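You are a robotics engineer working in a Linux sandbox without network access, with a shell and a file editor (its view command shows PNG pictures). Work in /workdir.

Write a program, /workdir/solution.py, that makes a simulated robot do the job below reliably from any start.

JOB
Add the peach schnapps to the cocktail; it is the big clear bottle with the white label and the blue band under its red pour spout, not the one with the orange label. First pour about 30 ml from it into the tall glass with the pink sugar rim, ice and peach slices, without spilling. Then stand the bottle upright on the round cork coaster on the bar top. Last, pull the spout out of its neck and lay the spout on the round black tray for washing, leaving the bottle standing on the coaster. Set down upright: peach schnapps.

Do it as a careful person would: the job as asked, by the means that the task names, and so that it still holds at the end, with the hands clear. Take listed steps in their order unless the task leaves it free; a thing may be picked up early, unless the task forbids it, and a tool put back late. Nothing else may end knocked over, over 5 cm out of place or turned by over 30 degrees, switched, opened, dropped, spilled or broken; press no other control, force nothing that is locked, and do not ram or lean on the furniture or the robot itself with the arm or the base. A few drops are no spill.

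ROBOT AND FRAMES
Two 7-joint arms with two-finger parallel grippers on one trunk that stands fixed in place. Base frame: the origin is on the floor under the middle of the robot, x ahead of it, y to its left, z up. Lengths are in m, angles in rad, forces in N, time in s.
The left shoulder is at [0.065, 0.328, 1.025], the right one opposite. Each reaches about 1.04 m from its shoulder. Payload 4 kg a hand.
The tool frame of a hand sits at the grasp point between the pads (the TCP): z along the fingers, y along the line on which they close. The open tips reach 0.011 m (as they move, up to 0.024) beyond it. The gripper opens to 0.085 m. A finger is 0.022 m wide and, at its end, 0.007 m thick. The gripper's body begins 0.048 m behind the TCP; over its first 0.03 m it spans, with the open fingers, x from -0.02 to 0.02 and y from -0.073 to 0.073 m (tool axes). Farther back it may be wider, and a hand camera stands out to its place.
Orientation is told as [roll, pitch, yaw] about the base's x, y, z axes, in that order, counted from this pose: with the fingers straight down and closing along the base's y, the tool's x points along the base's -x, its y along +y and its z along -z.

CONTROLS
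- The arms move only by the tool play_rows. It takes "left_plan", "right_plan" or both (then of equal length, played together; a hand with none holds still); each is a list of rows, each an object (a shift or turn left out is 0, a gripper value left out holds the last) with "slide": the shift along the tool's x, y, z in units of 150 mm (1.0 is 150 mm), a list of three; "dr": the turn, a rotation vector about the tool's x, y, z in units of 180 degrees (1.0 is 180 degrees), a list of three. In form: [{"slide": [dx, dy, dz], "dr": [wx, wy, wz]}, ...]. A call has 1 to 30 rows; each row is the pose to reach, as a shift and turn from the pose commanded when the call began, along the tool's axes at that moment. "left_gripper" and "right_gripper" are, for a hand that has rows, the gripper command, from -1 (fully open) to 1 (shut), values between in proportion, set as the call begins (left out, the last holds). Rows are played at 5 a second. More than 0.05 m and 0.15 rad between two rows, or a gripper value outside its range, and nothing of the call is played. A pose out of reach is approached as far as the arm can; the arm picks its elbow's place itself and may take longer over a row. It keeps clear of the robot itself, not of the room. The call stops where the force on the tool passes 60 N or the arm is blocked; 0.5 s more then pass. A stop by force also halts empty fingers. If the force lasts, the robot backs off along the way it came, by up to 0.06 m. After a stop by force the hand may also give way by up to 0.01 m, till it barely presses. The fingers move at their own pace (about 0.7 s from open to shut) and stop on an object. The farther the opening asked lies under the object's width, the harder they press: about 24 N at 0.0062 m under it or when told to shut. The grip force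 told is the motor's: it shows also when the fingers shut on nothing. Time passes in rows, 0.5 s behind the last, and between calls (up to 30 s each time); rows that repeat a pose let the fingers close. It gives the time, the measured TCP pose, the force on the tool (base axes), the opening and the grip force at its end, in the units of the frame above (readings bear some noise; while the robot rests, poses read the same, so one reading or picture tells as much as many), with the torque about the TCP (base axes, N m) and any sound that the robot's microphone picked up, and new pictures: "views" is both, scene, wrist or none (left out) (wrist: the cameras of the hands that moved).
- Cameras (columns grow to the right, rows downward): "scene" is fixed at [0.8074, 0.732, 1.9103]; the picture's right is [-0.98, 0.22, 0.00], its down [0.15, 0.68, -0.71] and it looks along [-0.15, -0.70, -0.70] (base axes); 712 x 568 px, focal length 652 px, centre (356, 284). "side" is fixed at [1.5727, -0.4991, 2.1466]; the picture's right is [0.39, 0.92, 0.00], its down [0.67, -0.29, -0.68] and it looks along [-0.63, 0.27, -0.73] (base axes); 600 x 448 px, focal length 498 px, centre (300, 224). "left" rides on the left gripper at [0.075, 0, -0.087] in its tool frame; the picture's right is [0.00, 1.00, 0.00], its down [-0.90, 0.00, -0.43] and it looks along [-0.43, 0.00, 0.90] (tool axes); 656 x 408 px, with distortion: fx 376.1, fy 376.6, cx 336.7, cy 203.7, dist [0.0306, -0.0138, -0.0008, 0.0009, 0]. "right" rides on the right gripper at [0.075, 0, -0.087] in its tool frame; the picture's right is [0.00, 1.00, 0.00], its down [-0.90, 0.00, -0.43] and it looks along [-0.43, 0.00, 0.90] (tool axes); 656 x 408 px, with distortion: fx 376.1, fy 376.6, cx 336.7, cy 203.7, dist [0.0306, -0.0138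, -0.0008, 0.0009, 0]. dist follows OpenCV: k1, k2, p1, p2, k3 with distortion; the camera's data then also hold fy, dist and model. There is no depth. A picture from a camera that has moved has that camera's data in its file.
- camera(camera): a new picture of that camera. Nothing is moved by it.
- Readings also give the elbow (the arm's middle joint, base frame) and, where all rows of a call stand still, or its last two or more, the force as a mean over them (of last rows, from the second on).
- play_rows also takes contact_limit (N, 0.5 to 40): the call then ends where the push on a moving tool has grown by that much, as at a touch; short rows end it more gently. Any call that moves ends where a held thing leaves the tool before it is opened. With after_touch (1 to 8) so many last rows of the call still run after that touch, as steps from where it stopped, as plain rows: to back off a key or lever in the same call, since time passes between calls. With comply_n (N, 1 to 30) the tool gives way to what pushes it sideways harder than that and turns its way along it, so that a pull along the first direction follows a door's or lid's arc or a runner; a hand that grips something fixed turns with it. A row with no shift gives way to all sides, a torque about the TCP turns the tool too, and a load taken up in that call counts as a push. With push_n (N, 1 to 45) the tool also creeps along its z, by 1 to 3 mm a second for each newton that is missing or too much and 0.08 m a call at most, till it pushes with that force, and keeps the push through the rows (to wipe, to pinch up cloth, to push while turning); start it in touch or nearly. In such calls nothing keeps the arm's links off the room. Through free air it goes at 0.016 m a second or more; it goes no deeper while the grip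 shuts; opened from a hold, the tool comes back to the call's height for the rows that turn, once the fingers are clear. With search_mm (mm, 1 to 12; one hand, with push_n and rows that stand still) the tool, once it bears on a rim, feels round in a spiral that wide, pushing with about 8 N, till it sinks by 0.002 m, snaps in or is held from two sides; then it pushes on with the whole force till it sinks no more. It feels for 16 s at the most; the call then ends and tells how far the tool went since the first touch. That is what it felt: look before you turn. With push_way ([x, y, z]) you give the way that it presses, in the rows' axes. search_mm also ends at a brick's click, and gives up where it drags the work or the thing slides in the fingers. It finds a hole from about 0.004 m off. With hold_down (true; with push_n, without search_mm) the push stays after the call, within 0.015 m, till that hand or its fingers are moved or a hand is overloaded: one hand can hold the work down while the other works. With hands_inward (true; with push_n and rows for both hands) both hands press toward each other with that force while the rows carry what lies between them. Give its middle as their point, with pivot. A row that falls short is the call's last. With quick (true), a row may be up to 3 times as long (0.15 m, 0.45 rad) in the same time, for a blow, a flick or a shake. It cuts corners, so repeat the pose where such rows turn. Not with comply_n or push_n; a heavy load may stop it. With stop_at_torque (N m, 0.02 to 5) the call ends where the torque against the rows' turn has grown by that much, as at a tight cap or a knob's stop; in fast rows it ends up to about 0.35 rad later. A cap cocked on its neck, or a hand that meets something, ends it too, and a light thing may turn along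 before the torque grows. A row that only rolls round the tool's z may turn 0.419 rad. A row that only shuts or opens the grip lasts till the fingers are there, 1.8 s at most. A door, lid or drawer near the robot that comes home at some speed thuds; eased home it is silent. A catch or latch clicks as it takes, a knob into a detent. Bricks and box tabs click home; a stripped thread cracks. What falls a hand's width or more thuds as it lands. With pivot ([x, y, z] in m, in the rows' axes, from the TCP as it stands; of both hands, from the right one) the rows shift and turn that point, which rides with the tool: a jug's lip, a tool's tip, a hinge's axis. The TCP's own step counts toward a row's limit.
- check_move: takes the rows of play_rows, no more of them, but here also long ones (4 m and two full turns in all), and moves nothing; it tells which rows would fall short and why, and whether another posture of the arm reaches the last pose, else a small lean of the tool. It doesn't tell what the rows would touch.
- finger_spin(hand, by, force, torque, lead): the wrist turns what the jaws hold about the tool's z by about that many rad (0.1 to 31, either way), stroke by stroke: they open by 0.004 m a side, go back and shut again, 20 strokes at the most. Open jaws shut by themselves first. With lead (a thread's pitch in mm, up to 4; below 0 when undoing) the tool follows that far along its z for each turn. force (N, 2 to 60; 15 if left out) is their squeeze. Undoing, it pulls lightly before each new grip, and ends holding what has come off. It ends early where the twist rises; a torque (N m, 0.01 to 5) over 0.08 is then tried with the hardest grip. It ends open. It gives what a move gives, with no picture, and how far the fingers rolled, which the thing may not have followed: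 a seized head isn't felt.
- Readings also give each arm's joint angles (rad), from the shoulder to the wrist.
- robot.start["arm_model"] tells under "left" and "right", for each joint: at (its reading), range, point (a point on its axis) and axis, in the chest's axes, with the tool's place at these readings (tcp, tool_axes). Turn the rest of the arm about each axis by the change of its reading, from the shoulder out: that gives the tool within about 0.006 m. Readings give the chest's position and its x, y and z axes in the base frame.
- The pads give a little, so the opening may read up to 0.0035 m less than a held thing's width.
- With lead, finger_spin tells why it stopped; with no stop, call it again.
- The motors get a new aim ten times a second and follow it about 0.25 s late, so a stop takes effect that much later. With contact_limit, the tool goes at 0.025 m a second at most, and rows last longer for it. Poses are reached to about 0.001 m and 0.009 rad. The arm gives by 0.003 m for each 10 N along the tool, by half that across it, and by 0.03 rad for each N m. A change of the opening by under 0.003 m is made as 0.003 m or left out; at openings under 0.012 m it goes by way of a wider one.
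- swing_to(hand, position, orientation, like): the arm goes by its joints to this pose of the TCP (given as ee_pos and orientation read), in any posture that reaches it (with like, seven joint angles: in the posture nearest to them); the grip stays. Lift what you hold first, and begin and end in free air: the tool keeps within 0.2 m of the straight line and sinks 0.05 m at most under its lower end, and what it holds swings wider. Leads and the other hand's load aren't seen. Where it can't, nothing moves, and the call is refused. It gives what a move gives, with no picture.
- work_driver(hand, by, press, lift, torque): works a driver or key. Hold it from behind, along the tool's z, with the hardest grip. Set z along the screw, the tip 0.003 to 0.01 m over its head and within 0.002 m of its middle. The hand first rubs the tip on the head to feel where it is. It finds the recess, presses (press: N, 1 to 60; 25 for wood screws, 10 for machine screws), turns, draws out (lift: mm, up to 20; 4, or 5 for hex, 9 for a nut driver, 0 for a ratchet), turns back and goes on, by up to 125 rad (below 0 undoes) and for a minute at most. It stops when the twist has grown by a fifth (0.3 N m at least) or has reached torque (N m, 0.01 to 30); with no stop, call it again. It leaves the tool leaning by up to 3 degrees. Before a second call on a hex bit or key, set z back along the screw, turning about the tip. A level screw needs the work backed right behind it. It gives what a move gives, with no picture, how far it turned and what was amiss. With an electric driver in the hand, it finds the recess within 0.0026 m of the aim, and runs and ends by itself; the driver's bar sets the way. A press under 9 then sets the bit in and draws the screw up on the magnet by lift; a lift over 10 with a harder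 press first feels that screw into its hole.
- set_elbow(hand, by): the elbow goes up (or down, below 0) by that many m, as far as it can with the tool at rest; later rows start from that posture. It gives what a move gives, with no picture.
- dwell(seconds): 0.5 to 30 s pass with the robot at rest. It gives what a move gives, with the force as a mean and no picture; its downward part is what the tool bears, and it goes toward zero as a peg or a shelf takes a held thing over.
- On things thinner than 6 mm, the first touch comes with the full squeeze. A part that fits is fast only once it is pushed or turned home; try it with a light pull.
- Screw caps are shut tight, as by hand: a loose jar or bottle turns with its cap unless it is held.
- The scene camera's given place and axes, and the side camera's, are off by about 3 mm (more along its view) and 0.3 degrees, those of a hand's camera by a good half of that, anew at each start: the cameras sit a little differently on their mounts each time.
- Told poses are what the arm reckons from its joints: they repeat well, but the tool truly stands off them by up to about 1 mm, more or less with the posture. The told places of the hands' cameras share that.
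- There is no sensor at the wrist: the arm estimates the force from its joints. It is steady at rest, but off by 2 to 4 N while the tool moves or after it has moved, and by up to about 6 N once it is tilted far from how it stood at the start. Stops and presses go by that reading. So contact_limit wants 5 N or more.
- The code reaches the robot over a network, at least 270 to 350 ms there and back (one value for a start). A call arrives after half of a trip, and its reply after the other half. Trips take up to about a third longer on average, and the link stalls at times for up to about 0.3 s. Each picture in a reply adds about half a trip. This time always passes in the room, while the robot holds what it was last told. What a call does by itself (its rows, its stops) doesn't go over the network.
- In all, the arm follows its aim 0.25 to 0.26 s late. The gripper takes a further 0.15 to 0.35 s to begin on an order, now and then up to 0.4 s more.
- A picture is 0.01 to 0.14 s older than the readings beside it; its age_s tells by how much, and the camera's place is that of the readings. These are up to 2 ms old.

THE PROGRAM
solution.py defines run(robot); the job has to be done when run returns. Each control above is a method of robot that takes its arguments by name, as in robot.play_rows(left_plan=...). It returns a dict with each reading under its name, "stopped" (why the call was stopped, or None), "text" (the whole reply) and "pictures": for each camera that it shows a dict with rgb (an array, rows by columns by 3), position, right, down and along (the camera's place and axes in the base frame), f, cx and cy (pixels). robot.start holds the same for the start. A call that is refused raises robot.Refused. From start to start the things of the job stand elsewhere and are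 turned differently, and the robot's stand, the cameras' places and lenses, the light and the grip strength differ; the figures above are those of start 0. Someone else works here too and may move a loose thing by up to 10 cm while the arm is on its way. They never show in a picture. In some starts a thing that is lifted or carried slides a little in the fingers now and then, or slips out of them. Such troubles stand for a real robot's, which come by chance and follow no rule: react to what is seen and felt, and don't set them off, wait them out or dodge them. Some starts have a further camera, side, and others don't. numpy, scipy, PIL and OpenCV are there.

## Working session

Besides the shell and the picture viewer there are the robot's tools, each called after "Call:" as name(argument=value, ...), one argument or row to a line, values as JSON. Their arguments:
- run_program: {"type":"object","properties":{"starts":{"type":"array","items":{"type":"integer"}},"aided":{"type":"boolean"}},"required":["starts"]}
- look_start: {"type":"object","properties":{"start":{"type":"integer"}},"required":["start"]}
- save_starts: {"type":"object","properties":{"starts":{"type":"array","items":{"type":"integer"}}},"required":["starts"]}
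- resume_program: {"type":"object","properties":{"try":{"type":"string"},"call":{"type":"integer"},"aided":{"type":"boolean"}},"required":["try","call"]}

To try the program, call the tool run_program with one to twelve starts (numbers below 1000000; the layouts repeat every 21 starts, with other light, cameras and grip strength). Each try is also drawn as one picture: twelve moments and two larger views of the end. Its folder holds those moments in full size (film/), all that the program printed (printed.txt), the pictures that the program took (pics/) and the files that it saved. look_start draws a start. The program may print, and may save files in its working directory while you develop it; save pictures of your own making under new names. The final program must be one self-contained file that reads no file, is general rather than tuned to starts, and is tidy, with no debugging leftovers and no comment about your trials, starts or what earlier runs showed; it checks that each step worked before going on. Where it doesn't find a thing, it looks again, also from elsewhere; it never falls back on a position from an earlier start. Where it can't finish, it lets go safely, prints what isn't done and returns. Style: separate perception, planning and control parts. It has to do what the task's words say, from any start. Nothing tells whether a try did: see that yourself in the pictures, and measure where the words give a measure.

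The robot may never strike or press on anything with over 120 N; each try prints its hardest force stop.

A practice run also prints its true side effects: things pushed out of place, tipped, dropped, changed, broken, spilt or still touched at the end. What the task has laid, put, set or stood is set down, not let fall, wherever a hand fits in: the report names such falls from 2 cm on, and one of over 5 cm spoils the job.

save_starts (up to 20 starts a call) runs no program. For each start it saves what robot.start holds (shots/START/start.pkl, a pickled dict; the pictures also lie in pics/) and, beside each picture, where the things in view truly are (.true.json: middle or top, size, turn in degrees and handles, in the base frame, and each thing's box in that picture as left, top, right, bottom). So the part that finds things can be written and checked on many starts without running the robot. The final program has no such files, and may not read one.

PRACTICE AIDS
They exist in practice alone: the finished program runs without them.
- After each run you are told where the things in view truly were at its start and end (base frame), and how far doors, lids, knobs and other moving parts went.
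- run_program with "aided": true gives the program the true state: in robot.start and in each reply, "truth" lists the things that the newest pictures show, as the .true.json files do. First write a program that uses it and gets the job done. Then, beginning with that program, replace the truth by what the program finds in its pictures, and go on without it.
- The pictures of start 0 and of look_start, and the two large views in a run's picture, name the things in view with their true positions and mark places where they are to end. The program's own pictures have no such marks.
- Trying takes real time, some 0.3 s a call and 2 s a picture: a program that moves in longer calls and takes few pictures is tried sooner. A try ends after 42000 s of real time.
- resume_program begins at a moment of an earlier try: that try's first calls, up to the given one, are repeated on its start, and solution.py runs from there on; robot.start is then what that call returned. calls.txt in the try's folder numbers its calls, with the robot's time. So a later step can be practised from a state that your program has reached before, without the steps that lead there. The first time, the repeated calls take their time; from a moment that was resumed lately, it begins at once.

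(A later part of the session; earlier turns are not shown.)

```bash
cd /workdir && cat src/3_control.py && cat src/2_plan.py
```

```text
# =============================================================================
# Control
# =============================================================================

FULL_OPENING = 0.085


class Link:
    """Calls to the robot, and its newest readings."""

    def __init__(self, robot):
        self.robot, self.readings = robot, robot.start
        self.fixed_cameras = [name for name in ("scene", "side") if name in robot.start["pictures"]]

    def call(self, control, **arguments):
        try:
            reply = getattr(self.robot, control)(**arguments)
        except self.robot.Refused as refusal:
            raise Setback(f"the robot refused {control}: {refusal}") from None
        if "left_ee_pos" in reply:
            self.readings = reply
        return reply

    def views(self, *cameras):
        return [View(self.call("camera", camera=name)["pictures"][name]) for name in cameras]


class Hand:
    """One arm with its gripper."""

    def __init__(self, link, side):
        self.link, self.side = link, side
        start = link.robot.start
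        chest = Pose(np.array(start["chest position"]), np.transpose(start["chest axes"]))
        self.arm = Arm(start["arm_model"][side], chest)
        self.held_width = None

    def reading(self, name):
        return np.array(self.link.readings[f"{self.side}_{name}"], float)

    @property
    def pose(self):
        return Pose(self.reading("ee_pos"), Rotation.from_euler("xyz", self.reading("orientation")).as_matrix() @ TOOL_DOWN)

    @property
    def azimuth(self):
        return azimuth_of(np.cross(UP, self.pose.R[:, 1]))

    @property
    def joints(self):
        return self.reading("joint angles")

    @property
    def load(self):
        return -self.reading("contact_force")[2]

    def check_hold(self):
        if self.held_width is not None and self.reading("opening") < 0.55 * self.held_width:
            self.held_width = None
            raise Dropped(f"the {self.side} fingers have closed on nothing")

    def play(self, poses, **options):
        """One call with a row for each pose; gives why it was stopped, or None."""
        now = self.pose
        rows = [{"slide": (now.R.T @ (pose.p - now.p) / 0.15).tolist(), "dr": (now.turn_to(pose) / np.pi).tolist()}
                for pose in poses]
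        stopped = self.link.call("play_rows", **{f"{self.side}_plan": rows}, **options)["stopped"]
        self.check_hold()
        return stopped

    def travel(self, goals, step, step_turn=0.12, **options):
        """Go through the poses in straight lines; gives why it was stopped, or None."""
        goals = list(goals)
        while goals:
            poses = [self.pose]
            while goals and len(poses) <= 30:
                poses += poses[-1].path_to(goals[0], step, step_turn)
                if len(poses) <= 31:
                    goals.pop(0)
            stopped = self.play(poses[1:31], **options)
            if stopped:
                return stopped
            if goals and np.linalg.norm(self.pose.p - poses[30].p) > 0.02:
                return "it fell short"
        return None

    def move(self, *goals, step=0.035, step_turn=0.12, within=0.004):
        """Go through the poses in free air and end at the last."""
        stopped = self.travel(goals, step, step_turn)
        if not stopped and np.linalg.norm(self.pose.p - goals[-1].p) > within:
            stopped = self.travel(goals[-1:], step, step_turn)
        if stopped or np.linalg.norm(self.pose.p - goals[-1].p) > 0.012:
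            raise Setback(f"the {self.side} arm did not get where it should: {stopped or 'it fell short'}")

    def touch(self, goal, force):
        """Go slowly toward the pose; tells whether it met something, which stops it twice at one place."""
        stop = None
        while self.travel([goal], 0.005, contact_limit=force):
            if stop is not None and np.linalg.norm(goal.p - stop) - np.linalg.norm(goal.p - self.pose.p) < 0.004:
                return True
            stop = self.pose.p
        return False

    def set_elbow(self, height):
        self.link.call("set_elbow", hand=self.side, by=float(height - self.reading("elbow")[2]))
        self.check_hold()

    def keep_elbow_up(self, height):
        if self.reading("elbow")[2] < height - 0.06:
            self.set_elbow(height)

    def swing(self, pose, posture):
        """Go by the joints to the pose, and bring the elbow to where the posture has it."""
        with warnings.catch_warnings():
            warnings.simplefilter("ignore")
            orientation = Rotation.from_matrix(pose.R @ TOOL_DOWN).as_euler("xyz")
        stopped = self.link.call("swing_to", hand=self.side, position=pose.p.tolist(),
                                 orientation=orientation.tolist(), like=list(map(float, posture)))["stopped"]
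        self.check_hold()
        if stopped:
            raise Setback(f"the {self.side} arm's swing was stopped: {stopped}")
        height = self.arm.chain(posture)[0][3, 2]
        if abs(height - self.reading("elbow")[2]) > 0.015:
            self.set_elbow(height)

    def set_fingers(self, opening):
        self.held_width = None
        self.play([self.pose] * 4, **{f"{self.side}_gripper": 1 - 2 * opening / FULL_OPENING})

    def open(self, opening=FULL_OPENING):
        self.set_fingers(opening)

    def grasp(self, width, tolerance=0.005):
        """Shut the fingers; tells whether they hold something of that width, else opens them again."""
        self.set_fingers(0.0)
        if abs(self.reading("opening") - width) > tolerance:
            self.open()
            return False
        self.held_width = width
        return True

# =============================================================================
# Planning
# =============================================================================

NECK_GRIP, BODY_GRIP, COLLAR_GRIP = 0.253, 0.122, 0.296     # TCP heights on the bottle
CARRY_HEIGHT = 0.025        # of the bottle's foot over the bar top
TRAVEL_HEIGHT = 0.46        # of a hand that passes over everything on the bar top
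STANDOFF = 0.13             # a hand looks from this far before it closes in
AMPLE_ROOM, LEAST_ROOM = 0.04, 0.004
BOTTLE_STRENGTH = 15.5      # N of upward force that lifts the full bottle with a margin

JOINT_TORQUES = np.array([39.0, 39.0, 39.0, 39.0, 9.0, 9.0, 9.0])
# Masses: kg, the joint that carries it, and its share of the way between two joints (7 is the TCP).
ARM_MASSES = [(1.16, 1, 1, 3, 0.24), (1.16, 2, 1, 3, 0.78), (0.93, 3, 3, 5, 0.24), (0.68, 4, 3, 5, 0.87),
              (0.68, 5, 5, 7, 0.15), (0.5, 6, 5, 7, 0.44), (1.35, 6, 5, 7, 0.71)]
# Bodies are sets of balls (x, y, z, radius); what is in their way are posts (x, y, radius, low, high).
HAND_BALLS = np.array([[0, 0, -z, 0.047] for z in (0.27, 0.23, 0.19, 0.15)]
                      + [[0, 0, -0.11, 0.043], [0.07, 0, -0.1, 0.025]]
                      + [[0, s * y, z, r] for s in (1, -1) for y, z, r in (
                          (0.053, -0.063, 0.022), (0.056, -0.03, 0.016), (0.047, 0.0, 0.012))])
BOTTLE_BALLS = np.array([[0, 0, z, BODY_RADIUS + 0.002] for z in np.linspace(0.01, 0.17, 7)])
NO_BALLS = np.zeros((0, 4))


def bottle_posts(foot):
    x, y, z = foot
    return [[x, y, BODY_RADIUS, z, z + 0.19], [x, y, COLLAR_RADIUS + 0.003, z, z + TIP[2]]]


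def axis_post(foot):
    """The bottle's axis alone, for a hand that is to come about it."""
    x, y, z = foot
    return [x, y, 0.0, z, z + TIP[2]]


def glass_posts(foot):
    x, y, z = foot
    return [[x, y, RIM_RADIUS, z, z + RIM_HIGH + 0.014]]


def placed_balls(pose, balls):
    return np.c_[pose.place(balls[:, :3]), balls[:, 3]]


def ball_posts(balls):
    x, y, z, r = balls.reshape(-1, 4).T
    return np.c_[x, y, r, z - 0.8 * r, z + 0.8 * r].tolist()


def clearance(balls, posts):
    """The least distance of each set of balls from the posts."""
    x, y, z, r = np.moveaxis(balls, -1, 0)
    least = np.full(x.shape, np.inf)
    for px, py, radius, low, high in posts:
        beside = np.maximum(np.hypot(x - px, y - py) - radius, 0)
        least = np.minimum(least, np.hypot(beside, np.maximum(np.maximum(low - z, z - high), 0)))
    return (least - r).min(-1)


class Arm:
    """Kinematics, body and strength of one arm.  Joint angles may come in batches."""

    def __init__(self, model, chest):
        self.rest = np.array(model["at"])
        self.low, self.high = np.array(model["range"]).T
        self.points = chest.place(model["point"])
        self.shoulder = self.points[1]
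        self.axes = unit(model["axis"]) @ chest.R.T
        axes = Rotation.from_matrix(np.transpose(model["tool_axes"])).as_matrix()
        self.tool = chest * Pose(np.array(model["tcp"]), axes)

    def chain(self, q):
        """The places of the joints and the TCP, the joints' axes and the tool's axes."""
        R, shift = np.broadcast_to(np.eye(3), q.shape[:-1] + (3, 3)), 0.0
        points, axes = [], []
        for k in range(7):
            points.append(R @ self.points[k] + shift)
            axes.append(R @ self.axes[k])
            R = R @ turn(self.axes[k], q[..., k] - self.rest[k])
            shift = points[-1] - R @ self.points[k]
        return np.stack(points + [R @ self.tool.p + shift], -2), np.stack(axes, -2), R @ self.tool.R

    @staticmethod
    def jacobian(points, axes):
        columns = np.concatenate([np.cross(axes, points[..., 7:, :] - points[..., :7, :]), 0.3 * axes], -1)
        return np.swapaxes(columns, -1, -2)

    def solve(self, q, p, R, rounds=4):
        """The nearest joint angles for a batch of tool poses, and by how much they miss."""
        for k in range(rounds + 1):
            points, axes, now = self.chain(q)
            spin = Rotation.from_matrix(R @ np.swapaxes(now, 1, 2)).as_rotvec()
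            error = np.c_[p - points[:, 7], 0.3 * spin]
            if k == rounds:
                return q, np.linalg.norm(error, axis=1)
            J = self.jacobian(points, axes)
            Jt = np.swapaxes(J, 1, 2)
            step = (Jt @ np.linalg.solve(J @ Jt + 1e-4 * np.eye(6), error[..., None]))[..., 0]
            step /= np.maximum(np.abs(step).max(1, keepdims=True) / 0.4, 1)
            q = np.clip(q + step, self.low, self.high)

    def follow(self, q, routes):
        """The joint angles along routes (equally long lists of poses), and the worst miss of each."""
        q = np.broadcast_to(q, (len(routes), 7))
        points, _, R = self.chain(q)
        p, track, worst = points[:, 7], [], 0.0
        for leg in zip(*routes):
            goal_p, goal_R = np.array([pose.p for pose in leg]), np.array([pose.R for pose in leg])
            spin = Rotation.from_matrix(goal_R @ np.swapaxes(R, 1, 2)).as_rotvec()
            count = 1 + int(max(np.linalg.norm(goal_p - p, axis=1).max() / 0.04,
                                np.linalg.norm(spin, axis=1).max() / 0.16))
            for share in np.arange(1, count + 1) / count:
                q, miss = self.solve(q, p + share * (goal_p - p), Rotation.from_rotvec(share * spin).as_matrix() @ R)
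                track.append(q)
                worst = np.maximum(worst, miss)
            p, R = goal_p, goal_R
        return np.stack(track, 1), worst

    def balls(self, q, load=NO_BALLS):
        """The arm, the hand and its load (given in the tool frame) as balls."""
        points, _, R = self.chain(q)
        shares = np.linspace(0, 1, 7)[1:, None]
        links = [points[..., [a], :] * (1 - shares) + points[..., [b], :] * shares for a, b in ((1, 3), (3, 5))]
        hand = np.r_[HAND_BALLS, load]
        centres = np.concatenate(links + [points[..., 7:, :] + hand[:, :3] @ np.swapaxes(R, -1, -2)], -2)
        radii = np.r_[np.full(12, 0.055), hand[:, 3]]
        return np.concatenate([centres, np.broadcast_to(radii[:, None], centres.shape[:-1] + (1,))], -1)

    def ease(self, q):
        """How far the arm is from its joints' ends and from singular postures, scaled to a length."""
        J = self.jacobian(*self.chain(q)[:2])
        agility = np.sqrt(np.abs(np.linalg.eigvalsh(J @ np.swapaxes(J, -1, -2))[..., 0]))
        return np.minimum(0.15 * np.minimum(q - self.low, self.high - q).min(-1), 0.6 * agility)

    def lifting_strength(self, q):
        """The upward force at the TCP that the motors can give besides bearing the arm."""
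        points, axes, _ = self.chain(q)

        def levers(point):
            return (axes * np.cross(point[..., None, :] - points[..., :7, :], UP)).sum(-1)

        own = sum(9.81 * mass * (np.arange(7) <= joint)
                  * levers(points[..., a, :] * (1 - share) + points[..., b, :] * share)
                  for mass, joint, a, b, share in ARM_MASSES)
        lever = levers(points[..., 7, :])
        return ((JOINT_TORQUES - np.sign(lever) * own) / np.maximum(np.abs(lever), 1e-6)).min(-1)


@dataclass
class Ways:
    """Routes (equally long lists of tool poses) to choose from, each with a cost."""

    purpose: str
    routes: list
    costs: list
    strength_needed: float = 0.0    # N of upward force at the route's end
    strength_wanted: float = 0.0


@dataclass
class Planner:
    """Chooses among routes for one arm by the room that they leave."""

    arm: Arm
    joints: np.ndarray
    posts: list
    bar: float
    load: np.ndarray

    def room(self, track):
        balls = self.arm.balls(track, self.load)
        room = np.minimum(clearance(balls, self.posts), self.arm.ease(track))
        if len(self.load):      # the elbow is raised on the way while the bottle is carried
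            return np.minimum(room, 0.015 * (self.arm.lifting_strength(track) - BOTTLE_STRENGTH + 1.5))
        return np.minimum(room, (balls[..., 3:14, 2] - balls[..., 3:14, 3]).min(-1) - self.bar - 0.02)

    def rate(self, routes, joints=None):
        """Each route's score, which is -inf where it cannot be taken, and its joint angles."""
        track, miss = self.arm.follow(self.joints if joints is None else joints, routes)
        room = np.minimum(self.room(track), AMPLE_ROOM)
        least = LEAST_ROOM if joints is not None else min(LEAST_ROOM, self.room(self.joints) - 0.002)
        possible = (miss < 0.003) & (room.min(1) > least)
        return np.where(possible, room.min(1) + 0.5 * room.mean(1), -np.inf), track

    def best(self, ways, scores, ends):
        strength = self.arm.lifting_strength(ends)
        scores = np.where(strength < ways.strength_needed, -np.inf, scores + 0.002 * np.minimum(strength, ways.strength_wanted))
        if not np.isfinite(scores).any():
            raise Setback(f"there is no free way to {ways.purpose}")
        return int(np.argmax(scores))

    def choose(self, ways):
        """The number of the best route from where the arm is."""
        scores, track = self.rate(ways.routes)
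        return self.best(ways, scores - ways.costs, track[:, -1])

    def route(self, ways):
        return ways.routes[self.choose(ways)]

    def entry(self, ways):
        """The first pose of the route that is best in any posture, and that posture.

        Each route is tried backward from its end, with the elbow more or less swung out.
        """
        elbows = (-0.4, -0.9, -1.3, -1.7)
        routes = [route for route in ways.routes for _ in elbows]
        bearings = np.array([azimuth_of(route[-1].p - self.arm.shoulder) for route in routes])
        out = np.resize(elbows, len(routes))
        seeds = np.stack(np.broadcast_arrays(bearings * self.arm.axes[0, 2] + 0.54 * out, 0.4 - 0.4 * out,
                                             out, 1.5, -0.2, -0.2, -0.8 * out), -1)
        ends, _ = self.arm.solve(seeds, np.array([r[-1].p for r in routes]), np.array([r[-1].R for r in routes]), 25)
        scores, track = self.rate([route[::-1] for route in routes], ends)
        swing = self.joints + np.linspace(0, 1, 13)[1:, None] * (track[:, -1:] - self.joints)
        scores[clearance(self.arm.balls(swing), self.posts).min(1) < 0.01] = -np.inf
        scores -= np.repeat(ways.costs, len(elbows)) + 0.002 * np.abs(track[:, -1] - self.joints).max(1)
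        k = self.best(ways, scores, ends)
        return routes[k][0], track[k, -1]


def over(pose, bar):
    """The pose raised to where the hand passes over everything."""
    return pose.shifted(max(bar + TRAVEL_HEIGHT - pose.p[2], 0) * UP)


def degrees(first, last, step):
    return np.radians(np.arange(first, last + step / 2, step))


def ways_up(pose, bar, shoulder):
    """To the travelling height: straight up, or back as well where the arm is stretched far."""
    azimuth, pitch = azimuth_of(np.cross(UP, pose.R[:, 1])), np.arcsin(np.clip(-pose.R[2, 2], -1, 1))
    routes, costs = [], []
    for way in (heading(azimuth), heading(azimuth_of(pose.p - shoulder))):
        for back in (0.0, 0.1, 0.2, 0.3):
            top = tool_pose(pose.p - back * way, azimuth, pitch * (1 - 2.5 * back))
            routes.append([pose.shifted(0.04 * UP), over(top, bar)])
            costs.append(0.2 * back)
    return Ways("the travelling height", routes, costs)


def ways_to_watch(target, bar, azimuth, distance, hiding):
    """To poses from which the hand's camera sees the target past the hiding posts, near the azimuth."""
    routes, costs = [], []
    for swerve in degrees(-60, 60, 15):
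        for dip in degrees(35, 65, 15):
            reach = max(distance, (bar + TRAVEL_HEIGHT + 0.07 - target[2]) / np.sin(dip))
            back = np.sin(dip) * UP - np.cos(dip) * heading(azimuth + swerve)
            sight = np.c_[target + np.linspace(0.07, reach, 16)[:, None] * back, np.zeros(16)]
            routes.append([looking_pose(target + reach * back, target)])
            costs.append(0.012 * abs(swerve) + 0.01 * dip + 0.1 * (reach - distance)
                         - 0.6 * min(clearance(sight, hiding), 0.06))
    return Ways("a place to look from", routes, costs)


BOTTLE_AZIMUTHS = degrees(-100, 40, 5)
HANDY_AZIMUTH = np.radians(-40)


def neck_pose(foot, azimuth):
    return tool_pose(foot + NECK_GRIP * UP, azimuth)


def body_pose(foot, azimuth):
    return tool_pose(foot + BODY_GRIP * UP, azimuth)


def ways_to_bottle(foot, bar):
    """From above to before the bottle's neck, about the neck with room to turn it, and down to the body."""
    routes, costs = [], []
    for azimuth in BOTTLE_AZIMUTHS:
        neck = neck_pose(foot, azimuth)
        before = neck.backed(STANDOFF).shifted(0.04 * UP)
        for stroke in (-0.6, 0.6, 0.0):
            if BOTTLE_AZIMUTHS[0] <= azimuth + stroke <= BOTTLE_AZIMUTHS[-1]:
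                routes.append([over(before, bar), before, neck, neck_pose(foot, azimuth + stroke), neck,
                               body_pose(foot, azimuth)])
                costs.append(0.01 * abs(azimuth - HANDY_AZIMUTH) - 0.05 * abs(stroke))
    return Ways("the bottle", routes, costs, BOTTLE_STRENGTH)


def plan_stroke(planner, bottle, any_yaw):
    """With the hand about the neck: the azimuths (from, to) of the next turn of the bottle.

    They are equal once the hand can take the body there with the spout bent to its left.
    """
    azimuths = BOTTLE_AZIMUTHS
    free = azimuths[planner.rate([[neck_pose(bottle.p, a)] for a in azimuths])[0] > 0.035]
    needed = wrap(azimuths + np.pi / 2 - azimuth_of(bottle.R[:, 0])) * (not any_yaw)
    costs = 0.01 * np.abs(azimuths - HANDY_AZIMUTH) + 0.008 * np.abs(needed) + 0.01 * (np.abs(needed) > 0.15)
    routes = [[neck_pose(bottle.p, a), body_pose(bottle.p, a)] for a in azimuths]
    k = planner.choose(Ways("the bottle's body", routes, costs, BOTTLE_STRENGTH))
    goal, needed = azimuths[k], needed[k]
    low, high = np.r_[free, goal].min(), np.r_[free, goal].max()
    stroke = np.clip(needed, low - high, high - low)
    if abs(stroke) < 0.15:
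        if abs(needed) > 0.45:
            raise Setback("there is no room to turn the bottle")
        return goal, goal
    begin = np.clip(goal - stroke, max(low, low - stroke), min(high, high - stroke))
    return begin, begin + stroke


def detours(begin, end):
    """Poses to pass through between two poses, each with its cost: on the line or beside it."""
    side, spin = unit(np.cross(UP, end.p - begin.p)), begin.turn_to(end)
    return [(Pose(begin.p + gone * (end.p - begin.p) + by * side, begin.R @ Rotation.from_rotvec(turned * spin).as_matrix()),
             0.06 * abs(by) + 0.005 * abs(turned - gone))
            for gone, turned in ((0.5, 0.5), (0.3, 1.0), (0.5, 0.0)) for by in (0.0, -0.06, 0.06, -0.13, 0.13)]


def held_upright(foot, azimuth, in_hand):
    """The tool pose, pointing about at the azimuth, that holds the bottle upright over foot."""
    level = tool_pose(np.zeros(3), azimuth) * in_hand
    return upright(foot, azimuth_of(level.R[:, 0])) * in_hand.inverse()


def ways_to_coaster(begin, foot, in_hand):
    """With the upright bottle round the glass to stand over foot, and the empty hand's way back."""
    routes, costs = [], []
    for azimuth in degrees(-100, 10, 10):
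        end = held_upright(foot, azimuth, in_hand)
        for via, cost in detours(begin, end):
            routes.append([via, end, end.backed(0.09)])
            costs.append(cost + 0.01 * abs(azimuth - HANDY_AZIMUTH))
    return Ways("the coaster", routes, costs)


DOSE = 30.0                                 # ml
MIDDLING_LEVEL = 0.13                       # stands in for a level that cannot be read
READY_TILT, MOST_TILT, TILT_PER_ROW = np.radians([70.0, 128.0, 5.0])
POUR_ROWS, ROW_TIME = 26, 0.2
TIP_OVER_RIM, TIP_BEFORE_MIDDLE, STAND_BACK = 0.03, 0.014, 0.16
FLOW = 26.6                                 # ml/s under 1 m of liquid; it goes with the root of the head
INSIDE = np.array([[0.008, INNER_RADIUS], [0.16, INNER_RADIUS], [0.17, 0.033], [0.185, 0.028], [0.198, 0.021],
                   [0.21, 0.015], [0.225, 0.011], [0.292, 0.0095]])     # height, inner radius


@dataclass(frozen=True)
class Pour:
    """The way of the tool that tips the bottle to the hand's left, its spout over the glass."""

    glass: np.ndarray
    azimuth: float
    in_hand: Pose

    def pose(self, tilt):
        level = held_upright(np.zeros(3), self.azimuth, self.in_hand)
        tipped = Pose(np.zeros(3), turn(heading(self.azimuth), -tilt)) * level
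        tip = (tipped * self.in_hand).place(TIP)
        height = max(RIM_HIGH + TIP_OVER_RIM, CARRY_HEIGHT + BODY_RADIUS * np.sin(tilt) + tip[2])
        back = np.interp(tilt, [0, READY_TILT], [STAND_BACK, TIP_BEFORE_MIDDLE])
        return tipped.shifted(self.glass + height * UP - back * heading(self.azimuth + np.pi / 2) - tip)

    def poses(self, first, last, step=0.12):
        return [self.pose(t) for t in np.linspace(first, last, 2 + int(abs(last - first) / step))[1:]]

    def posts(self):
        """The room that the hand and the bottle sweep."""
        balls = np.r_[HAND_BALLS, placed_balls(self.in_hand, BOTTLE_BALLS)]
        return ball_posts(np.array([placed_balls(pose, balls) for pose in self.poses(1.0, MOST_TILT, 0.4)]))


def plan_pour(planner, begin, glass, in_hand):
    """The pour, and the poses that carry the bottle to where it begins."""
    pours, routes, costs = [], [], []
    for azimuth in degrees(-85, -15, 10):
        pour = Pour(glass, azimuth, in_hand)
        tipping = [pour.pose(0.0)] + pour.poses(0.0, MOST_TILT, 0.4)
        for via, cost in detours(begin, tipping[0]):
            pours.append(pour)
            routes.append([via] + tipping)
            costs.append(cost + 0.012 * abs(azimuth - np.radians(-55)))
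    k = planner.choose(Ways("the glass", routes, costs))
    return pours[k], routes[k][:2]


class Contents:
    """The liquid in the bottle, reckoned with the inside cut into equal cells."""

    CELL = 0.003
    CELL_ML = 1e6 * CELL ** 3

    def __init__(self):
        across = (np.arange(-12, 12) + 0.5) * self.CELL
        x, y, z = np.meshgrid(across, across, np.arange(INSIDE[0, 0], INSIDE[-1, 0], self.CELL) + self.CELL / 2)
        inside = np.hypot(x, y) < np.interp(z, *INSIDE.T)
        self.x, self.z = x[inside], z[inside]

    def volume(self, level):
        return self.CELL_ML * ramp(level - self.z, -self.CELL / 2, self.CELL / 2).sum()

    def flow(self, volume, tilt):
        heights = self.z * np.cos(tilt) - self.x * np.sin(tilt)
        below = int(np.clip(volume / self.CELL_ML, 0, len(heights) - 1))
        head = np.partition(heights, below)[below] - (TIP[2] * np.cos(tilt) - TIP[0] * np.sin(tilt))
        return FLOW * np.sqrt(max(head, 0.0))

    def poured(self, volume, tilts):
        left = volume
        for tilt in np.interp(np.arange(0, len(tilts), 0.25), np.arange(len(tilts)), tilts):
            left -= self.flow(left, tilt) * ROW_TIME / 4
        return volume - left

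    def tilts_for(self, volume, dose):
        """The tilt in each row of one call that pours the dose and ends ready again."""
        rows = np.arange(1, POUR_ROWS + 1)
        steepest = READY_TILT + TILT_PER_ROW * np.minimum(rows, POUR_ROWS - rows)
        low, high = READY_TILT, MOST_TILT
        for _ in range(10):
            top = (low + high) / 2
            low, high = (top, high) if self.poured(volume, np.minimum(steepest, top)) < dose else (low, top)
        return np.minimum(steepest, top)


def collar_pose(bottle, azimuth, pitch):
    return tool_pose(bottle.place(COLLAR_GRIP * UP), azimuth, pitch).backed(0.004)


def ways_to_spout(bottle, bar, shoulder):
    """From above to before the spout's collar and about it, with strength left to pull."""
    bearing = azimuth_of(bottle.p - shoulder)
    grips = [collar_pose(bottle, bearing + swerve, pitch) for swerve in degrees(-20, 50, 10) for pitch in degrees(0, 20, 10)]
    routes = [[over(grip.backed(STANDOFF), bar), grip.backed(STANDOFF), grip] for grip in grips]
    return Ways("the spout", routes, np.zeros(len(routes)), strength_wanted=45.0)


def ways_to_tray(tray, shoulder):
    """From above to just over the tray's floor and down to it, the hand as steep as it can be."""
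    bearing = azimuth_of(tray - shoulder)
    routes, costs = [], []
    for radius, around in [(0.08, 0.0), (0.08, 0.7), (0.115, 0.0), (0.115, 0.5), (0.115, 1.0)]:
        spot = tray - radius * heading(bearing + around) + (TRAY_FLOOR + 0.025) * UP
        for swerve in degrees(-10, 20, 10):
            for pitch in degrees(20, 68, 8):
                down = tool_pose(spot, bearing + swerve, pitch)
                top = over(tool_pose(spot - 0.2 * heading(bearing + swerve), bearing + swerve, pitch / 2), tray[2])
                routes.append([top, down.shifted(0.06 * UP).backed(0.02), down])
                costs.append(0.05 * radius + 0.01 * abs(swerve) - 0.03 * pitch)
    return Ways("the tray", routes, costs)


PICKING_OPENING = 0.055


def ways_to_lying_spout(spout, tray):
    """From above down to the lying spout, the fingers closing across it and not about the tray's rim."""
    bar = tray[2]
    grip = np.r_[spout.p[:2], max(spout.p[2], bar + 0.018)]
    outward = heading(azimuth_of(grip - tray))
    routes, costs = [], []
    for along in (0.0, np.pi):
        for swerve in degrees(-45, 45, 15):
            for pitch in degrees(30, 90, 12):
                azimuth = azimuth_of(spout.R[:, 0]) + along + swerve
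                down = tool_pose(grip, azimuth, pitch)
                tips = down.place([[0, side * PICKING_OPENING / 2, 0.015] for side in (1, -1)])
                overlap = max(TRAY_RADIUS + 0.01 - min(level_distance(tip, tray) for tip in tips), 0.0)
                down = down.shifted(min(overlap, 0.01) * outward)
                above = down.backed(0.05).shifted(0.04 * UP)
                top = over(tool_pose(above.p - 0.12 * heading(azimuth), azimuth, pitch / 2), bar)
                routes.append([top, above, down])
                costs.append(0.03 * abs(swerve) + 0.01 * abs(pitch - 1.1) + 3 * max(overlap - 0.008, 0.0))
    return Ways("the lying spout", routes, costs)
```

```bash
cd /workdir && cat src/1_percept.py
```

```text
# =============================================================================
# Perception
# =============================================================================

class View:
    """One picture with its camera, and the colour maps that are drawn from it."""

    def __init__(self, picture):
        self.rgb = np.asarray(picture["rgb"], np.float32)
        self.eye = np.array(picture["position"], float)
        self.axes = np.array([picture["right"], picture["down"], picture["along"]], float)
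        self.focal = np.array([picture["f"], picture.get("fy", picture["f"])], float)
        self.centre = np.array([picture["cx"], picture["cy"]], float) - 0.5
        self.dist = np.array(picture.get("dist", np.zeros(5)), float)

    def project(self, points):
        local = (np.asarray(points, float) - self.eye) @ self.axes.T
        depth = np.maximum(local[..., 2], 1e-4)
        x, y = np.clip(local[..., 0] / depth, -1.5, 1.5), np.clip(local[..., 1] / depth, -1.5, 1.5)
        k1, k2, p1, p2, k3 = self.dist
        r2 = x * x + y * y
        gain = 1 + r2 * (k1 + r2 * (k2 + r2 * k3))
        xy = np.stack([x * gain + 2 * p1 * x * y + p2 * (r2 + 2 * x * x),
                       y * gain + p1 * (r2 + 2 * y * y) + 2 * p2 * x * y], -1)
        return xy * self.focal + self.centre

    def holds(self, pixels):
        height, width = self.rgb.shape[:2]
        return ((pixels >= 1) & (pixels <= [width - 2, height - 2])).all(-1)

    @staticmethod
    def sample(image, pixels):
        """The image's values at a two-dimensional array of pixel places."""
        return cv2.remap(image, pixels.astype(np.float32), None, cv2.INTER_LINEAR,
                         borderMode=cv2.BORDER_REPLICATE)

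    @cached_property
    def contrasts(self):
        """Per colour a linear map in which its things are brighter than their surroundings."""
        r, g, b = cv2.split(cv2.GaussianBlur(self.rgb, (0, 0), 0.7))
        return {"red": (r - 2 * g + b) / 35, "blue": (b - r) / 14,
                "pink": cv2.GaussianBlur(r - 2 * g + b, (0, 0), 1.0) / 8,
                "cork": cv2.GaussianBlur(r - b, (0, 0), 0.8) / 18, "black": -g / 30}

    @cached_property
    def likeness(self):
        """Per colour a map of 0 to 1: how well each pixel matches it."""
        r, g, b = cv2.split(cv2.GaussianBlur(self.rgb, (0, 0), 1.2) + 4)
        u, v = np.log(r / g), np.log(b / g)
        light = (r + g + b) / (3 * np.percentile(g, 90))
        maps = {
            "red": ramp(u, 0.5, 0.75) * ramp(v + 0.6 * u, 0.0, 0.15) * ramp(r, 70, 100),
            "orange": ramp(u, 0.35, 0.5) * ramp(-v - 0.5 * u, 0.05, 0.2) * ramp(r, 70, 100),
            "blue": ramp(v - u, 0.12, 0.28) * ramp(v, 0.0, 0.08) * ramp(b, 35, 50),
            "pink": (ramp(u + v, 0.0, 0.08) * ramp(u, 0.1, 0.18) * ramp(u, 0.65, 0.5)
                     * ramp(light, 0.42, 0.55)),
            "cork": (ramp(u - v, 0.33, 0.45) * ramp(u - v, 1.1, 0.9) * ramp(u + v, 0.08, 0.0)
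                     * ramp(light, 0.4, 0.55)),
            "black": ramp(np.abs(u - v), 0.32, 0.22) * ramp(light, 0.75, 0.6),
        }
        return {name: m.astype(np.float32) for name, m in maps.items()}


# An outline is a list of (colour, points, outward normals) in the thing's frame, as seen from eye.

def ring(radius, height, count):
    return radius * heading(np.arange(count) * 2 * np.pi / count) + height * UP


def tube_sides(colour, centres, radii, eye):
    side = unit(np.cross(np.gradient(centres, axis=0), centres - eye))
    return [(colour, centres + s * side * np.reshape(radii, (-1, 1)), s * side) for s in (1, -1)]


def cylinder_sides(colour, radius, low, high, count, eye):
    return tube_sides(colour, np.linspace(low, high, count)[:, None] * UP, radius, eye)


def arc_facing(way, radius, height, half_angle, count):
    spokes = heading(azimuth_of(way) + np.linspace(-half_angle, half_angle, count))
    return radius * spokes + height * UP, spokes


def disc_edge(colour, radius, low, high, count, eye):
    """Edge of a flat round thing: the far half of its facing side, the near half of the other."""
    near, far = (low, high) if eye[2] > high else (high, low)
    return [(colour, *arc_facing(eye, radius, near, 1.5, count)),
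            (colour, *arc_facing(-eye, radius, far, 1.5, count))]


def band_outline(eye):
    parts = cylinder_sides("blue", BAND_RADIUS, BAND_LOW + 0.003, BAND_HIGH - 0.004, 9, eye)
    for height, way in ((BAND_LOW, -UP), (BAND_HIGH, UP)):
        points, _ = arc_facing(eye, BAND_RADIUS, height, 0.9, 7)
        parts.append(("blue", points, np.tile(way, (7, 1))))
    return parts


def spout_outline(eye):
    z = np.linspace(0.303, 0.3375, 12)
    x, radii = (np.interp(z, NOZZLE[:, 1], NOZZLE[:, k]) for k in (0, 2))
    parts = tube_sides("red", np.c_[x, 0 * z, z], radii, eye)
    parts.append(("red", np.tile(TIP + [0.0005, 0, 0.0008], (2, 1)), np.tile([0.57, 0, 0.82], (2, 1))))
    for side in (1, -1):
        way = turn(UP, side * 1.3) @ eye
        parts.append(("red", *arc_facing(way, COLLAR_RADIUS, (COLLAR_LOW + COLLAR_HIGH) / 2, 0.35, 4)))
    return parts


def bottle_outline(eye):
    return band_outline(eye) + spout_outline(eye)


def glass_outline(eye):
    near, _ = arc_facing(eye, RIM_RADIUS, RIM_LOW, 1.1, 12)
    return cylinder_sides("pink", RIM_RADIUS, RIM_LOW + 0.004, RIM_HIGH, 6, eye) + [
        ("pink", near, np.tile(-UP, (12, 1))),
        ("pink", *arc_facing(-eye, RIM_RADIUS, RIM_HIGH, 1.4, 16))]


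def coaster_outline(eye):
    return disc_edge("cork", COASTER_RADIUS, 0.001, COASTER_HEIGHT, 18, eye)


def tray_outline(eye):
    return disc_edge("black", TRAY_RADIUS, TRAY_HEIGHT - 0.006, TRAY_HEIGHT, 24, eye)


@dataclass
class Fit:
    pose: Pose
    values: np.ndarray
    support: list       # per view, the share of the outline that lies on edges of its colours

    @property
    def best(self):
        return max(self.support)


def find_edges(view, pose, outline, shift, reach):
    """Look across the outline for the steps in colour; gives points, image normals, offsets, weights."""
    found = []
    steps = np.linspace(-1, 1, 33)
    for colour, points, normals in outline(pose.inverse().place(view.eye)):
        pixels = view.project(pose.place(points))
        across = unit(view.project(pose.place(points + 0.001 * normals)) - pixels)
        scale = view.focal[0] / np.linalg.norm(pose.place(points[0]) - view.eye)
        offsets = steps * max(reach * scale, 3.5)
        gap = max(1.5, 0.3 * reach * scale)
        line = (pixels + shift)[:, None] + across[:, None] * offsets[:, None]
        image = view.contrasts[colour]
        drop = view.sample(image, line - gap * across[:, None]) - view.sample(image, line + gap * across[:, None])
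        drop *= view.holds(line)
        weighed = np.maximum(drop, 0) * (1 - 0.4 * steps ** 2)
        peak = weighed.argmax(1)
        crest = np.maximum(drop - 0.6 * drop[np.arange(len(peak)), peak][:, None], 0)
        crest *= np.abs(offsets - offsets[peak][:, None]) <= 1.5 * gap
        offset = (crest * offsets).sum(1) / np.maximum(crest.sum(1), 1e-6)
        inner = pixels + shift + across * (offset - gap - np.array([[1.0], [3.0], [5.0]]))[..., None]
        weight = ramp(weighed.max(1), 0.6, 1.2) * ramp(view.sample(view.likeness[colour], inner).max(0), 0.05, 0.3)
        found.append((points, across, offset, weight))
    return [np.concatenate(column) for column in zip(*found)]


def fit_outline(views, outline, pose_of, start, spread, reaches=(0.012, 0.008, 0.005, 0.003, 0.002)):
    """Fit pose_of(values) so that the outline lies on edges in the views.

    spread tells how far each value may stray from start.  Each view may shift a
    little in its picture, since its camera's given place is not exact.
    """
    start, spread = np.array(start, float), np.array(spread, float)
    n = len(start)
    ranges = [np.linalg.norm(pose_of(start).place(outline(UP + 1)[0][1][0]) - v.eye) for v in views]
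    slack = [v.focal[0] * np.hypot(0.0015 / r, 0.004 * r + 0.002) for v, r in zip(views, ranges)]
    sigma = np.r_[spread, np.repeat(slack, 2)]
    change = np.zeros(len(sigma))
    for reach in reaches:
        values = start + change[:n]
        pose = pose_of(values)
        nudged = [pose_of(values + 1e-4 * e) for e in np.eye(n)]
        rows, offsets, weights, limits = [], [], [], []
        for k, view in enumerate(views):
            own = slice(n + 2 * k, n + 2 * k + 2)
            points, across, offset, weight = find_edges(view, pose, outline, change[own], reach)
            pixels = view.project(pose.place(points))
            row = np.zeros((len(points), len(sigma)))
            for i, other in enumerate(nudged):
                row[:, i] = ((view.project(other.place(points)) - pixels) * across).sum(1) / 1e-4
            row[:, own] = across
            rows.append(row)
            offsets.append(offset)
            weights.append(weight)
            limits.append(np.full(len(points), 0.8 + 0.25 * reach * view.focal[0] / ranges[k]))
        jacobian, offset, weight, limit = map(np.concatenate, (rows, offsets, weights, limits))
        step = np.zeros(len(sigma))
        for softness in (4, 2, 1, 1):
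            trust = weight / (1 + ((offset - jacobian @ step) / (softness * limit)) ** 2) / (2 * limit) ** 2
            step = np.linalg.solve(jacobian.T @ (jacobian * trust[:, None]) + np.diag(sigma ** -2),
                                   jacobian.T @ (trust * offset) - change / sigma ** 2)
        change += step
    agreement = weight * np.exp(-0.5 * ((offset - jacobian @ step) / limit) ** 2)
    values = start + change[:n]
    return Fit(pose_of(values), values, [float(a.mean()) for a in np.split(agreement, len(views))])


def colour_share(view, colour, feet, points):
    """For each foot, how much of the points about it shows the colour."""
    image, total = view.likeness[colour], np.zeros(len(feet), np.float32)
    for first in range(0, len(feet), 20000):
        pixels = view.project(feet[first:first + 20000, None] + np.asarray(points))
        total[first:first + 20000] = (view.sample(image, pixels) * view.holds(pixels)).mean(1)
    return total


def band_vote(view, feet):
    return colour_share(view, "blue", feet, [0.24 * UP, 0.25 * UP, 0.26 * UP])


def nozzle_vote(view, feet):
    return colour_share(view, "red", feet, [0.298 * UP, 0.312 * UP])


def bottle_vote(view, feet):
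    return np.sqrt(band_vote(view, feet) * nozzle_vote(view, feet))


def other_bottle_vote(view, feet):
    return np.sqrt(colour_share(view, "orange", feet, [0.235 * UP, 0.245 * UP])
                   * colour_share(view, "orange", feet, [0.295 * UP, 0.308 * UP]))


def ring_vote(colour, inside, outside):
    return lambda view, feet: np.maximum(
        colour_share(view, colour, feet, inside) - colour_share(view, colour, feet, outside), 0)


@dataclass(frozen=True)
class RoundThing:
    name: str
    vote: object
    outline: object
    grid: float


GLASS = RoundThing("glass", ring_vote("pink", ring(0.036, 0.218, 12), np.r_[
    ring(0.07, 0.23, 8), [0.15 * UP, 0.17 * UP]]), glass_outline, 0.006)
COASTER = RoundThing("coaster", ring_vote("cork", np.r_[ring(0.04, 0.006, 10), ring(0.015, 0.006, 3)],
                                          ring(0.064, 0.0, 10)), coaster_outline, 0.008)
TRAY = RoundThing("tray", ring_vote("black", np.r_[ring(0.16, 0.012, 16), ring(0.08, 0.004, 6)],
                                    ring(0.2, 0.012, 16)), tray_outline, 0.012)


def search_grid(heights, step, near=None, within=0.16):
    """Places for a thing's foot: all that the arms reach, or those about a place."""
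    if near is None:
        axes = [np.arange(0.25, 1.3, step), np.arange(-0.7, 0.7, step)]
    else:
        axes = [middle + np.arange(-within, within, step) for middle in near[:2]]
    return np.stack(np.meshgrid(*axes, np.atleast_1d(heights), indexing="ij"), -1).reshape(-1, 3)


def best_places(views, vote, feet, count=3):
    """The feet with the most votes, well apart from each other, each with its votes."""
    votes = sum(vote(view, feet) for view in views)
    places = []
    while len(places) < count and votes.max() > 0.2:
        top = votes.max()
        close = np.linalg.norm(feet - feet[votes.argmax()], axis=1)
        crest = (close < 0.025) & (votes > 0.85 * top)
        places.append((np.average(feet[crest], 0, votes[crest]), float(top)))
        votes = votes * (close > 0.04)
    return places


def find_round(thing, views, bar, near=None):
    """The foot of the glass, coaster or tray on the bar top, or None."""
    fits = [(fit_outline(views, thing.outline, upright, foot, [0.02, 0.02, 0.002]), votes)
            for foot, votes in best_places(views, thing.vote, search_grid(bar, thing.grid, near))]
    fits = [(fit, votes) for fit, votes in fits if fit.best > 0.3]
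    if not fits:
        return None
    fit, _ = max(fits, key=lambda f: sum(f[0].support) + f[1])
    return np.r_[fit.pose.p[:2], bar]


def find_other_bottle(views, bar):
    """The foot of the bottle with the orange neck, or None."""
    places = best_places(views, other_bottle_vote, search_grid(bar, 0.006), 1)
    return places[0][0] if places and places[0][1] > 0.8 else None


def fit_standing_bottle(views, foot, height_spread, yaw=None):
    """Fit x, y, z and yaw of the upright bottle from a rough foot."""
    def pose_of(v):
        return upright(v[:3], v[3])
    rough = fit_outline(views, bottle_outline, pose_of, np.r_[foot, yaw or 0.0],
                        [0.02, 0.02, height_spread, 1e-3], (0.012, 0.008, 0.005))
    yaws = np.arange(6) * np.pi / 3 if yaw is None else [yaw]
    fits = [fit_outline(views, bottle_outline, pose_of, np.r_[rough.pose.p, y],
                        [0.02, 0.02, height_spread, 1.0], (0.006, 0.004, 0.003, 0.002, 0.0015)) for y in yaws]
    return max(fits, key=lambda f: sum(f.support))


def find_bottle(views, bar=None, near=None):
    """The pose of the standing schnapps bottle, or None; the bar's height may be unknown."""
    heights = np.arange(0.7, 1.1, 0.012) if bar is None else bar
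    feet = search_grid(heights, 0.009 if bar is None else 0.004, near)
    fits = [fit_standing_bottle(views, foot, 0.03 if bar is None else 0.002)
            for foot, _ in best_places(views, bottle_vote, feet, 2)]
    fits = [fit for fit in fits if fit.best > 0.4]
    return max(fits, key=lambda f: sum(f.support)).pose if fits else None


def track_bottle(views, bottle):
    """The standing bottle's pose anew, or None; it may have been moved."""
    fit = fit_standing_bottle(views, bottle.p, 0.002)
    return fit.pose if fit.best > 0.55 else find_bottle(views, bottle.p[2], bottle.p)


def track_band(views, bottle):
    """As track_bottle, by the blue band alone; the bottle is taken not to have turned."""
    feet = [bottle.p] + [foot for foot, _ in best_places(views, band_vote, search_grid(bottle.p[2], 0.004, bottle.p), 2)]
    fit = max((fit_outline(views, band_outline, upright, foot, [0.01, 0.01, 0.001]) for foot in feet),
              key=lambda f: sum(f.support))
    return Pose(np.r_[fit.pose.p[:2], bottle.p[2]], bottle.R) if fit.best > 0.3 else None


def fit_held_bottle(views, tool, in_hand, outline):
    """The bottle's pose in the tool frame after it may have slid or turned between the pads, or None."""
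    def held(v):
        return Pose(np.array([v[0], 0, v[1]]), turn((0, 1, 0), v[2])) * in_hand * upright(np.zeros(3), v[3])

    fits = [fit_outline(views, outline, lambda v: tool * held(v), [slide, 0, 0, 0], [0.015, 0.002, 0.05, 0.1])
            for slide in (0.0, -0.015, 0.015, -0.03)]
    fit = max(fits, key=lambda f: sum(f.support) - 3 * abs(f.values[0]))
    return held(fit.values) if fit.best > 0.45 else None


def shows_spout(view, bottle):
    """Whether the red spout is seen on top of the bottle."""
    return nozzle_vote(view, bottle.place([[0, 0, 0.3]]) - 0.3 * UP)[0] > 0.3


def shows_band(view, bottle):
    """Whether the top of the blue band is seen where the bottle's pose puts it."""
    return band_vote(view, bottle.place([[0, 0, 0.26]]) - 0.25 * UP)[0] > 0.3


WALL_STEP = 0.00025
WALL_HEIGHTS = np.arange(0.175, 0.075, -WALL_STEP)


def unrolled_wall(view, bottle, radius, half_angle, count):
    """The picture on the bottle's near wall (far wall: radius below 0), and where it is in sight."""
    spokes = heading(azimuth_of(bottle.inverse().place(view.eye)) + np.linspace(-half_angle, half_angle, count))
    pixels = view.project(bottle.place(radius * spokes + WALL_HEIGHTS[:, None, None] * UP))
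    return view.sample(view.rgb, pixels) + 4, view.holds(pixels)


def find_level(view, bottle):
    """The liquid's height in the upright, held bottle, or None.

    Seen from the holding hand, the surface meets the far wall in a thin teal line.
    """
    wall, _ = unrolled_wall(view, bottle, -INNER_RADIUS, 0.85, 61)
    r, g, b = cv2.split(cv2.GaussianBlur(wall, (0, 0), 1.2))
    teal = np.log(g * b / r ** 2) / 2
    line = np.clip(teal - np.roll(teal, 9, 0), 0, 0.09) + np.clip(teal - np.roll(teal, -9, 0), -0.01, 0.04)
    line *= ramp(teal - np.percentile(teal, 70), -0.04, 0.0)
    line[:9] = line[-9:] = 0
    strength = cv2.dilate(line, np.ones((11, 1))).mean(1)
    middle = int(np.clip(strength.argmax(), 14, len(WALL_HEIGHTS) - 15))
    if strength[middle] < 0.04:
        return None
    near = line[middle - 14:middle + 15]
    return float(np.median(WALL_HEIGHTS[middle - 14 + near.argmax(0)][near.max(0) >= strength[middle] / 2]))


def label_print(view, bottle):
    """The print on the label that faces the holding hand."""
    wall, in_sight = unrolled_wall(view, bottle, BODY_RADIUS, 0.75, 215)
    grey = np.log(wall[..., 1])
    return np.clip(cv2.GaussianBlur(grey, (0, 0), 1.0) - cv2.GaussianBlur(grey, (0, 0), 3.5), -0.1, 0.1) * in_sight


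def track_label(view, bottle, label):
    """The held bottle's pose, near the given one, in which its label shows as it did before; or None."""
    def overlay(image, patch):
        return cv2.matchTemplate(image.astype(np.float32), patch.astype(np.float32), cv2.TM_CCORR)

    top, bottom = (int(np.argmin(np.abs(WALL_HEIGHTS - height))) for height in (0.14, 0.126))
    patch = label[top:bottom, 35:-35]
    matches = []
    for shift in search_grid(0.0, 0.0012, np.zeros(2), 0.0048):
        now = label_print(view, bottle.shifted(shift))
        shared = np.maximum(overlay(now != 0, patch ** 2), 0.3 * (patch ** 2).sum())
        _, likeness, _, (_, row) = cv2.minMaxLoc(overlay(now, patch) / np.sqrt(shared * np.abs(overlay(now ** 2, patch != 0)) + 1e-3))
        matches.append((likeness, shift + (top - row) * WALL_STEP * UP))
    likeness, shift = max(matches, key=lambda match: match[0])
    return bottle.shifted(shift) if likeness > 0.55 else None


def slim_red_shapes(view, floor, near, within):
    """What could be a lying spout when the picture is redrawn as seen from above: poses with x along it."""
    cell = 0.0015
    grid = search_grid(floor + 0.011, cell, near, within)
    side = int(round(np.sqrt(len(grid))))
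    grid = grid.reshape(side, side, 3)
    pixels = view.project(grid)
    red = view.sample(view.likeness["red"], pixels) * view.holds(pixels) > 0.4
    count, labels = cv2.connectedComponents(red.astype(np.uint8))
    shapes = []
    for label in range(1, count):
        points = grid[labels == label]
        if not 0.0005 < len(points) * cell ** 2 < 0.003:
            continue
        middle = points.mean(0)
        spreads, axes = np.linalg.eigh(np.cov((points - middle)[:, :2].T))
        breadth, length = np.sqrt(spreads)
        if 0.01 < length < 0.027 and breadth < min(0.012, 0.8 * length):
            shapes.append(upright(middle, azimuth_of(axes[:, 1])))
    return shapes


def find_lying_spout(views, floor, near, within):
    """The spout that lies about a place, or None; two lines of sight have to meet just over the floor."""
    sightings = [(view.eye, shape) for view in views for shape in slim_red_shapes(view, floor, near, within)]
    sightings.sort(key=lambda sighting: np.linalg.norm(sighting[1].p - sighting[0]))
    for (eye, shape), (far_eye, far_shape) in combinations(sightings, 2):
        ray, far_ray = unit(shape.p - eye), unit(far_shape.p - far_eye)
        lengths = np.linalg.lstsq(np.c_[ray, -far_ray], far_eye - eye, rcond=None)[0]
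        middle = eye + lengths[0] * ray
        miss = np.linalg.norm(far_eye + lengths[1] * far_ray - middle)
        if ray @ far_ray < 0.96 and miss < 0.018 and -0.012 < middle[2] - floor < 0.05:
            return Pose(middle, shape.R)
    return None
```

```bash
cd /workdir && cat dev_tail.py m_pull.py ed.py fk.sh; ls; ls runs 2>/dev/null | tail -20
```

```text
# ---- development logging (not part of the final program)
import pickle as _pk
_LOG = []
_N = [0]
def _log(*a):
    with open("log.txt", "a") as f:
        f.write(" ".join(str(np.round(x, 4).tolist()) if isinstance(x, (np.ndarray, float)) else str(x) for x in a) + "\n")
_call = Link.call
def _logged(self, control, **kw):
    _N[0] += 1
    try:
        r = _call(self, control, **kw)
    except Setback as e:
        _log(_N[0], control, "REFUSED", e); raise
    s = self.readings
    h = "left" if "left_plan" in kw else "right" if "right_plan" in kw else kw.get("hand", kw.get("camera", "left"))
    h = h if h in ("left", "right") else "left"
    if control == "camera":
        _log(_N[0], "cam", kw["camera"])
    else:
        _log(_N[0], control[:5], h[0], len(kw.get(h + "_plan", [])), "t", s["t"], s[h + "_ee_pos"], "q", np.round(s[h + "_joint angles"], 2).tolist(), "e", s[h + "_elbow"][2], "F", s[h + "_contact_force"], "o", s[h + "_opening"], s[h + "_grip_force"], (r.get("stopped") or "")[:150], np.round(kw["like"], 2).tolist() if "like" in kw else "", "SOUND " + r["text"][-200:] if "sound" in r.get("text", "").lower() or "thud" in r.get("text", "") else "")
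    return r
Link.call = _logged
def _wrap(name, show):
    f = globals()[name]
    def g(*a, **k):
        r = f(*a, **k); _log("  >", name, *([None] if r is None else show(r, a)))
        _LOG.append((_N[0], name, [(x.p, x.R) if isinstance(x, Pose) else x if isinstance(x, (np.ndarray, float)) else None for x in a], (r.p, r.R) if isinstance(r, Pose) else r))
        _pk.dump(_LOG, open("log.pkl", "wb"))
        return r
    globals()[name] = g
_yaw = lambda p: round(float(np.degrees(azimuth_of(p.R[:, 0]))))
_wrap("find_bottle", lambda r, a: (r.p, _yaw(r)))
_wrap("track_bottle", lambda r, a: (r.p, _yaw(r)))
_wrap("find_round", lambda r, a: (a[0].name, r))
_wrap("find_other_bottle", lambda r, a: (r,))
_wrap("fit_held_bottle", lambda r, a: (r.p, "axis", r.R[:, 2], "spout", r.R[:, 0]))
_wrap("shows_band", lambda r, a: (r,))
_wrap("find_level", lambda r, a: (r,))
_wrap("plan_stroke", lambda r, a: (np.degrees(r),))
_wrap("track_band", lambda r, a: (r.p,))
_wrap("shows_spout", lambda r, a: (r,))
_wrap("track_label", lambda r, a: (r.p - a[1].p,))
_wrap("find_lying_spout", lambda r, a: (r.p, _yaw(r)))

# ---- development: measure the pull
_travel = Hand.travel
def _t(self, goals, step, *a, **k):
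    if self.side == "right" and step == 0.003:
        f0, z0, out = self.load, self.pose.p[2], []
        for i in range(14):
            self.play([self.pose.shifted(0.0015 * UP)] * 2)
            out.append((round(1000 * (self.pose.p[2] - z0), 1), round(self.load - f0)))
            if out[-1][1] < 0.5 * max(f for _, f in out) and out[-1][0] > 8:
                break
        print("PULL", [f for _, f in out], "z", out[-1][0], "grip", self.reading("grip_force"), "model", round(float(self.arm.lifting_strength(self.joints))))
    return _travel(self, goals, step, *a, **k)
Hand.travel = _t
def run(robot):
    job = Job(robot)
    job.survey()
    job.poured = 30
    attempt(job.stand_on_coaster)
    attempt(job.pull_spout)

def sub(p,a,b,n=1):
    s=open(p).read(); assert s.count(a)>=1,(p,a); assert n!=1 or s.count(a)==1,(p,a,s.count(a)); open(p,'w').write(s.replace(a,b))
def block(p,a,b,new):
    s=open(p).read(); i=s.index(a); j=s.index(b,i) if b else len(s); open(p,'w').write(s[:i]+new+s[j:])
H,PE,PL,CO,JO=['/workdir/src/'+f for f in ('0_head.py','1_percept.py','2_plan.py','3_control.py','4_job.py')]
export OMP_NUM_THREADS=1; j=$1; o=${2:-0}
python3 fake.py $j $(seq $o $((o+10))) > tmp/f1 2>&1 & python3 fake.py $j $(seq $((o+11)) $((o+20))) > tmp/f2 2>&1; wait; cat tmp/f1 tmp/f2
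__pycache__
build.sh
cam.py
cs.py
dev.py
dev_tail.py
e1.py
e2.py
e3.py
e4.py
e5.py
ed.py
endm.py
fake.py
fk.sh
kin.py
lay.py
lev.py
lev2.py
lev3.py
lev4.py
lev5.py
lev6.py
lib.py
lv.py
m_drop.py
m_move.py
m_pull.py
mont.py
pics
pl.py
runs
shots
solution.py
src
src_v012
src_v013b
st.py
start0
t1.py
t10.py
t11.py
t12.py
t13.py
t14.py
t2.py
t3.py
t4.py
t5.py
t6.py
t7.py
t8.py
t9.py
tmp
tp.py
truth.py
x1.py
x2.py
zoom.py
016_start5
017_start10
017_start4
017_start63
017_start76
017_start80
018_start1
018_start11
018_start16
018_start19
018_start6
018_start7
019_start104
019_start125
019_start146
019_start167
019_start188
019_start209
019_start230
019_start251
```

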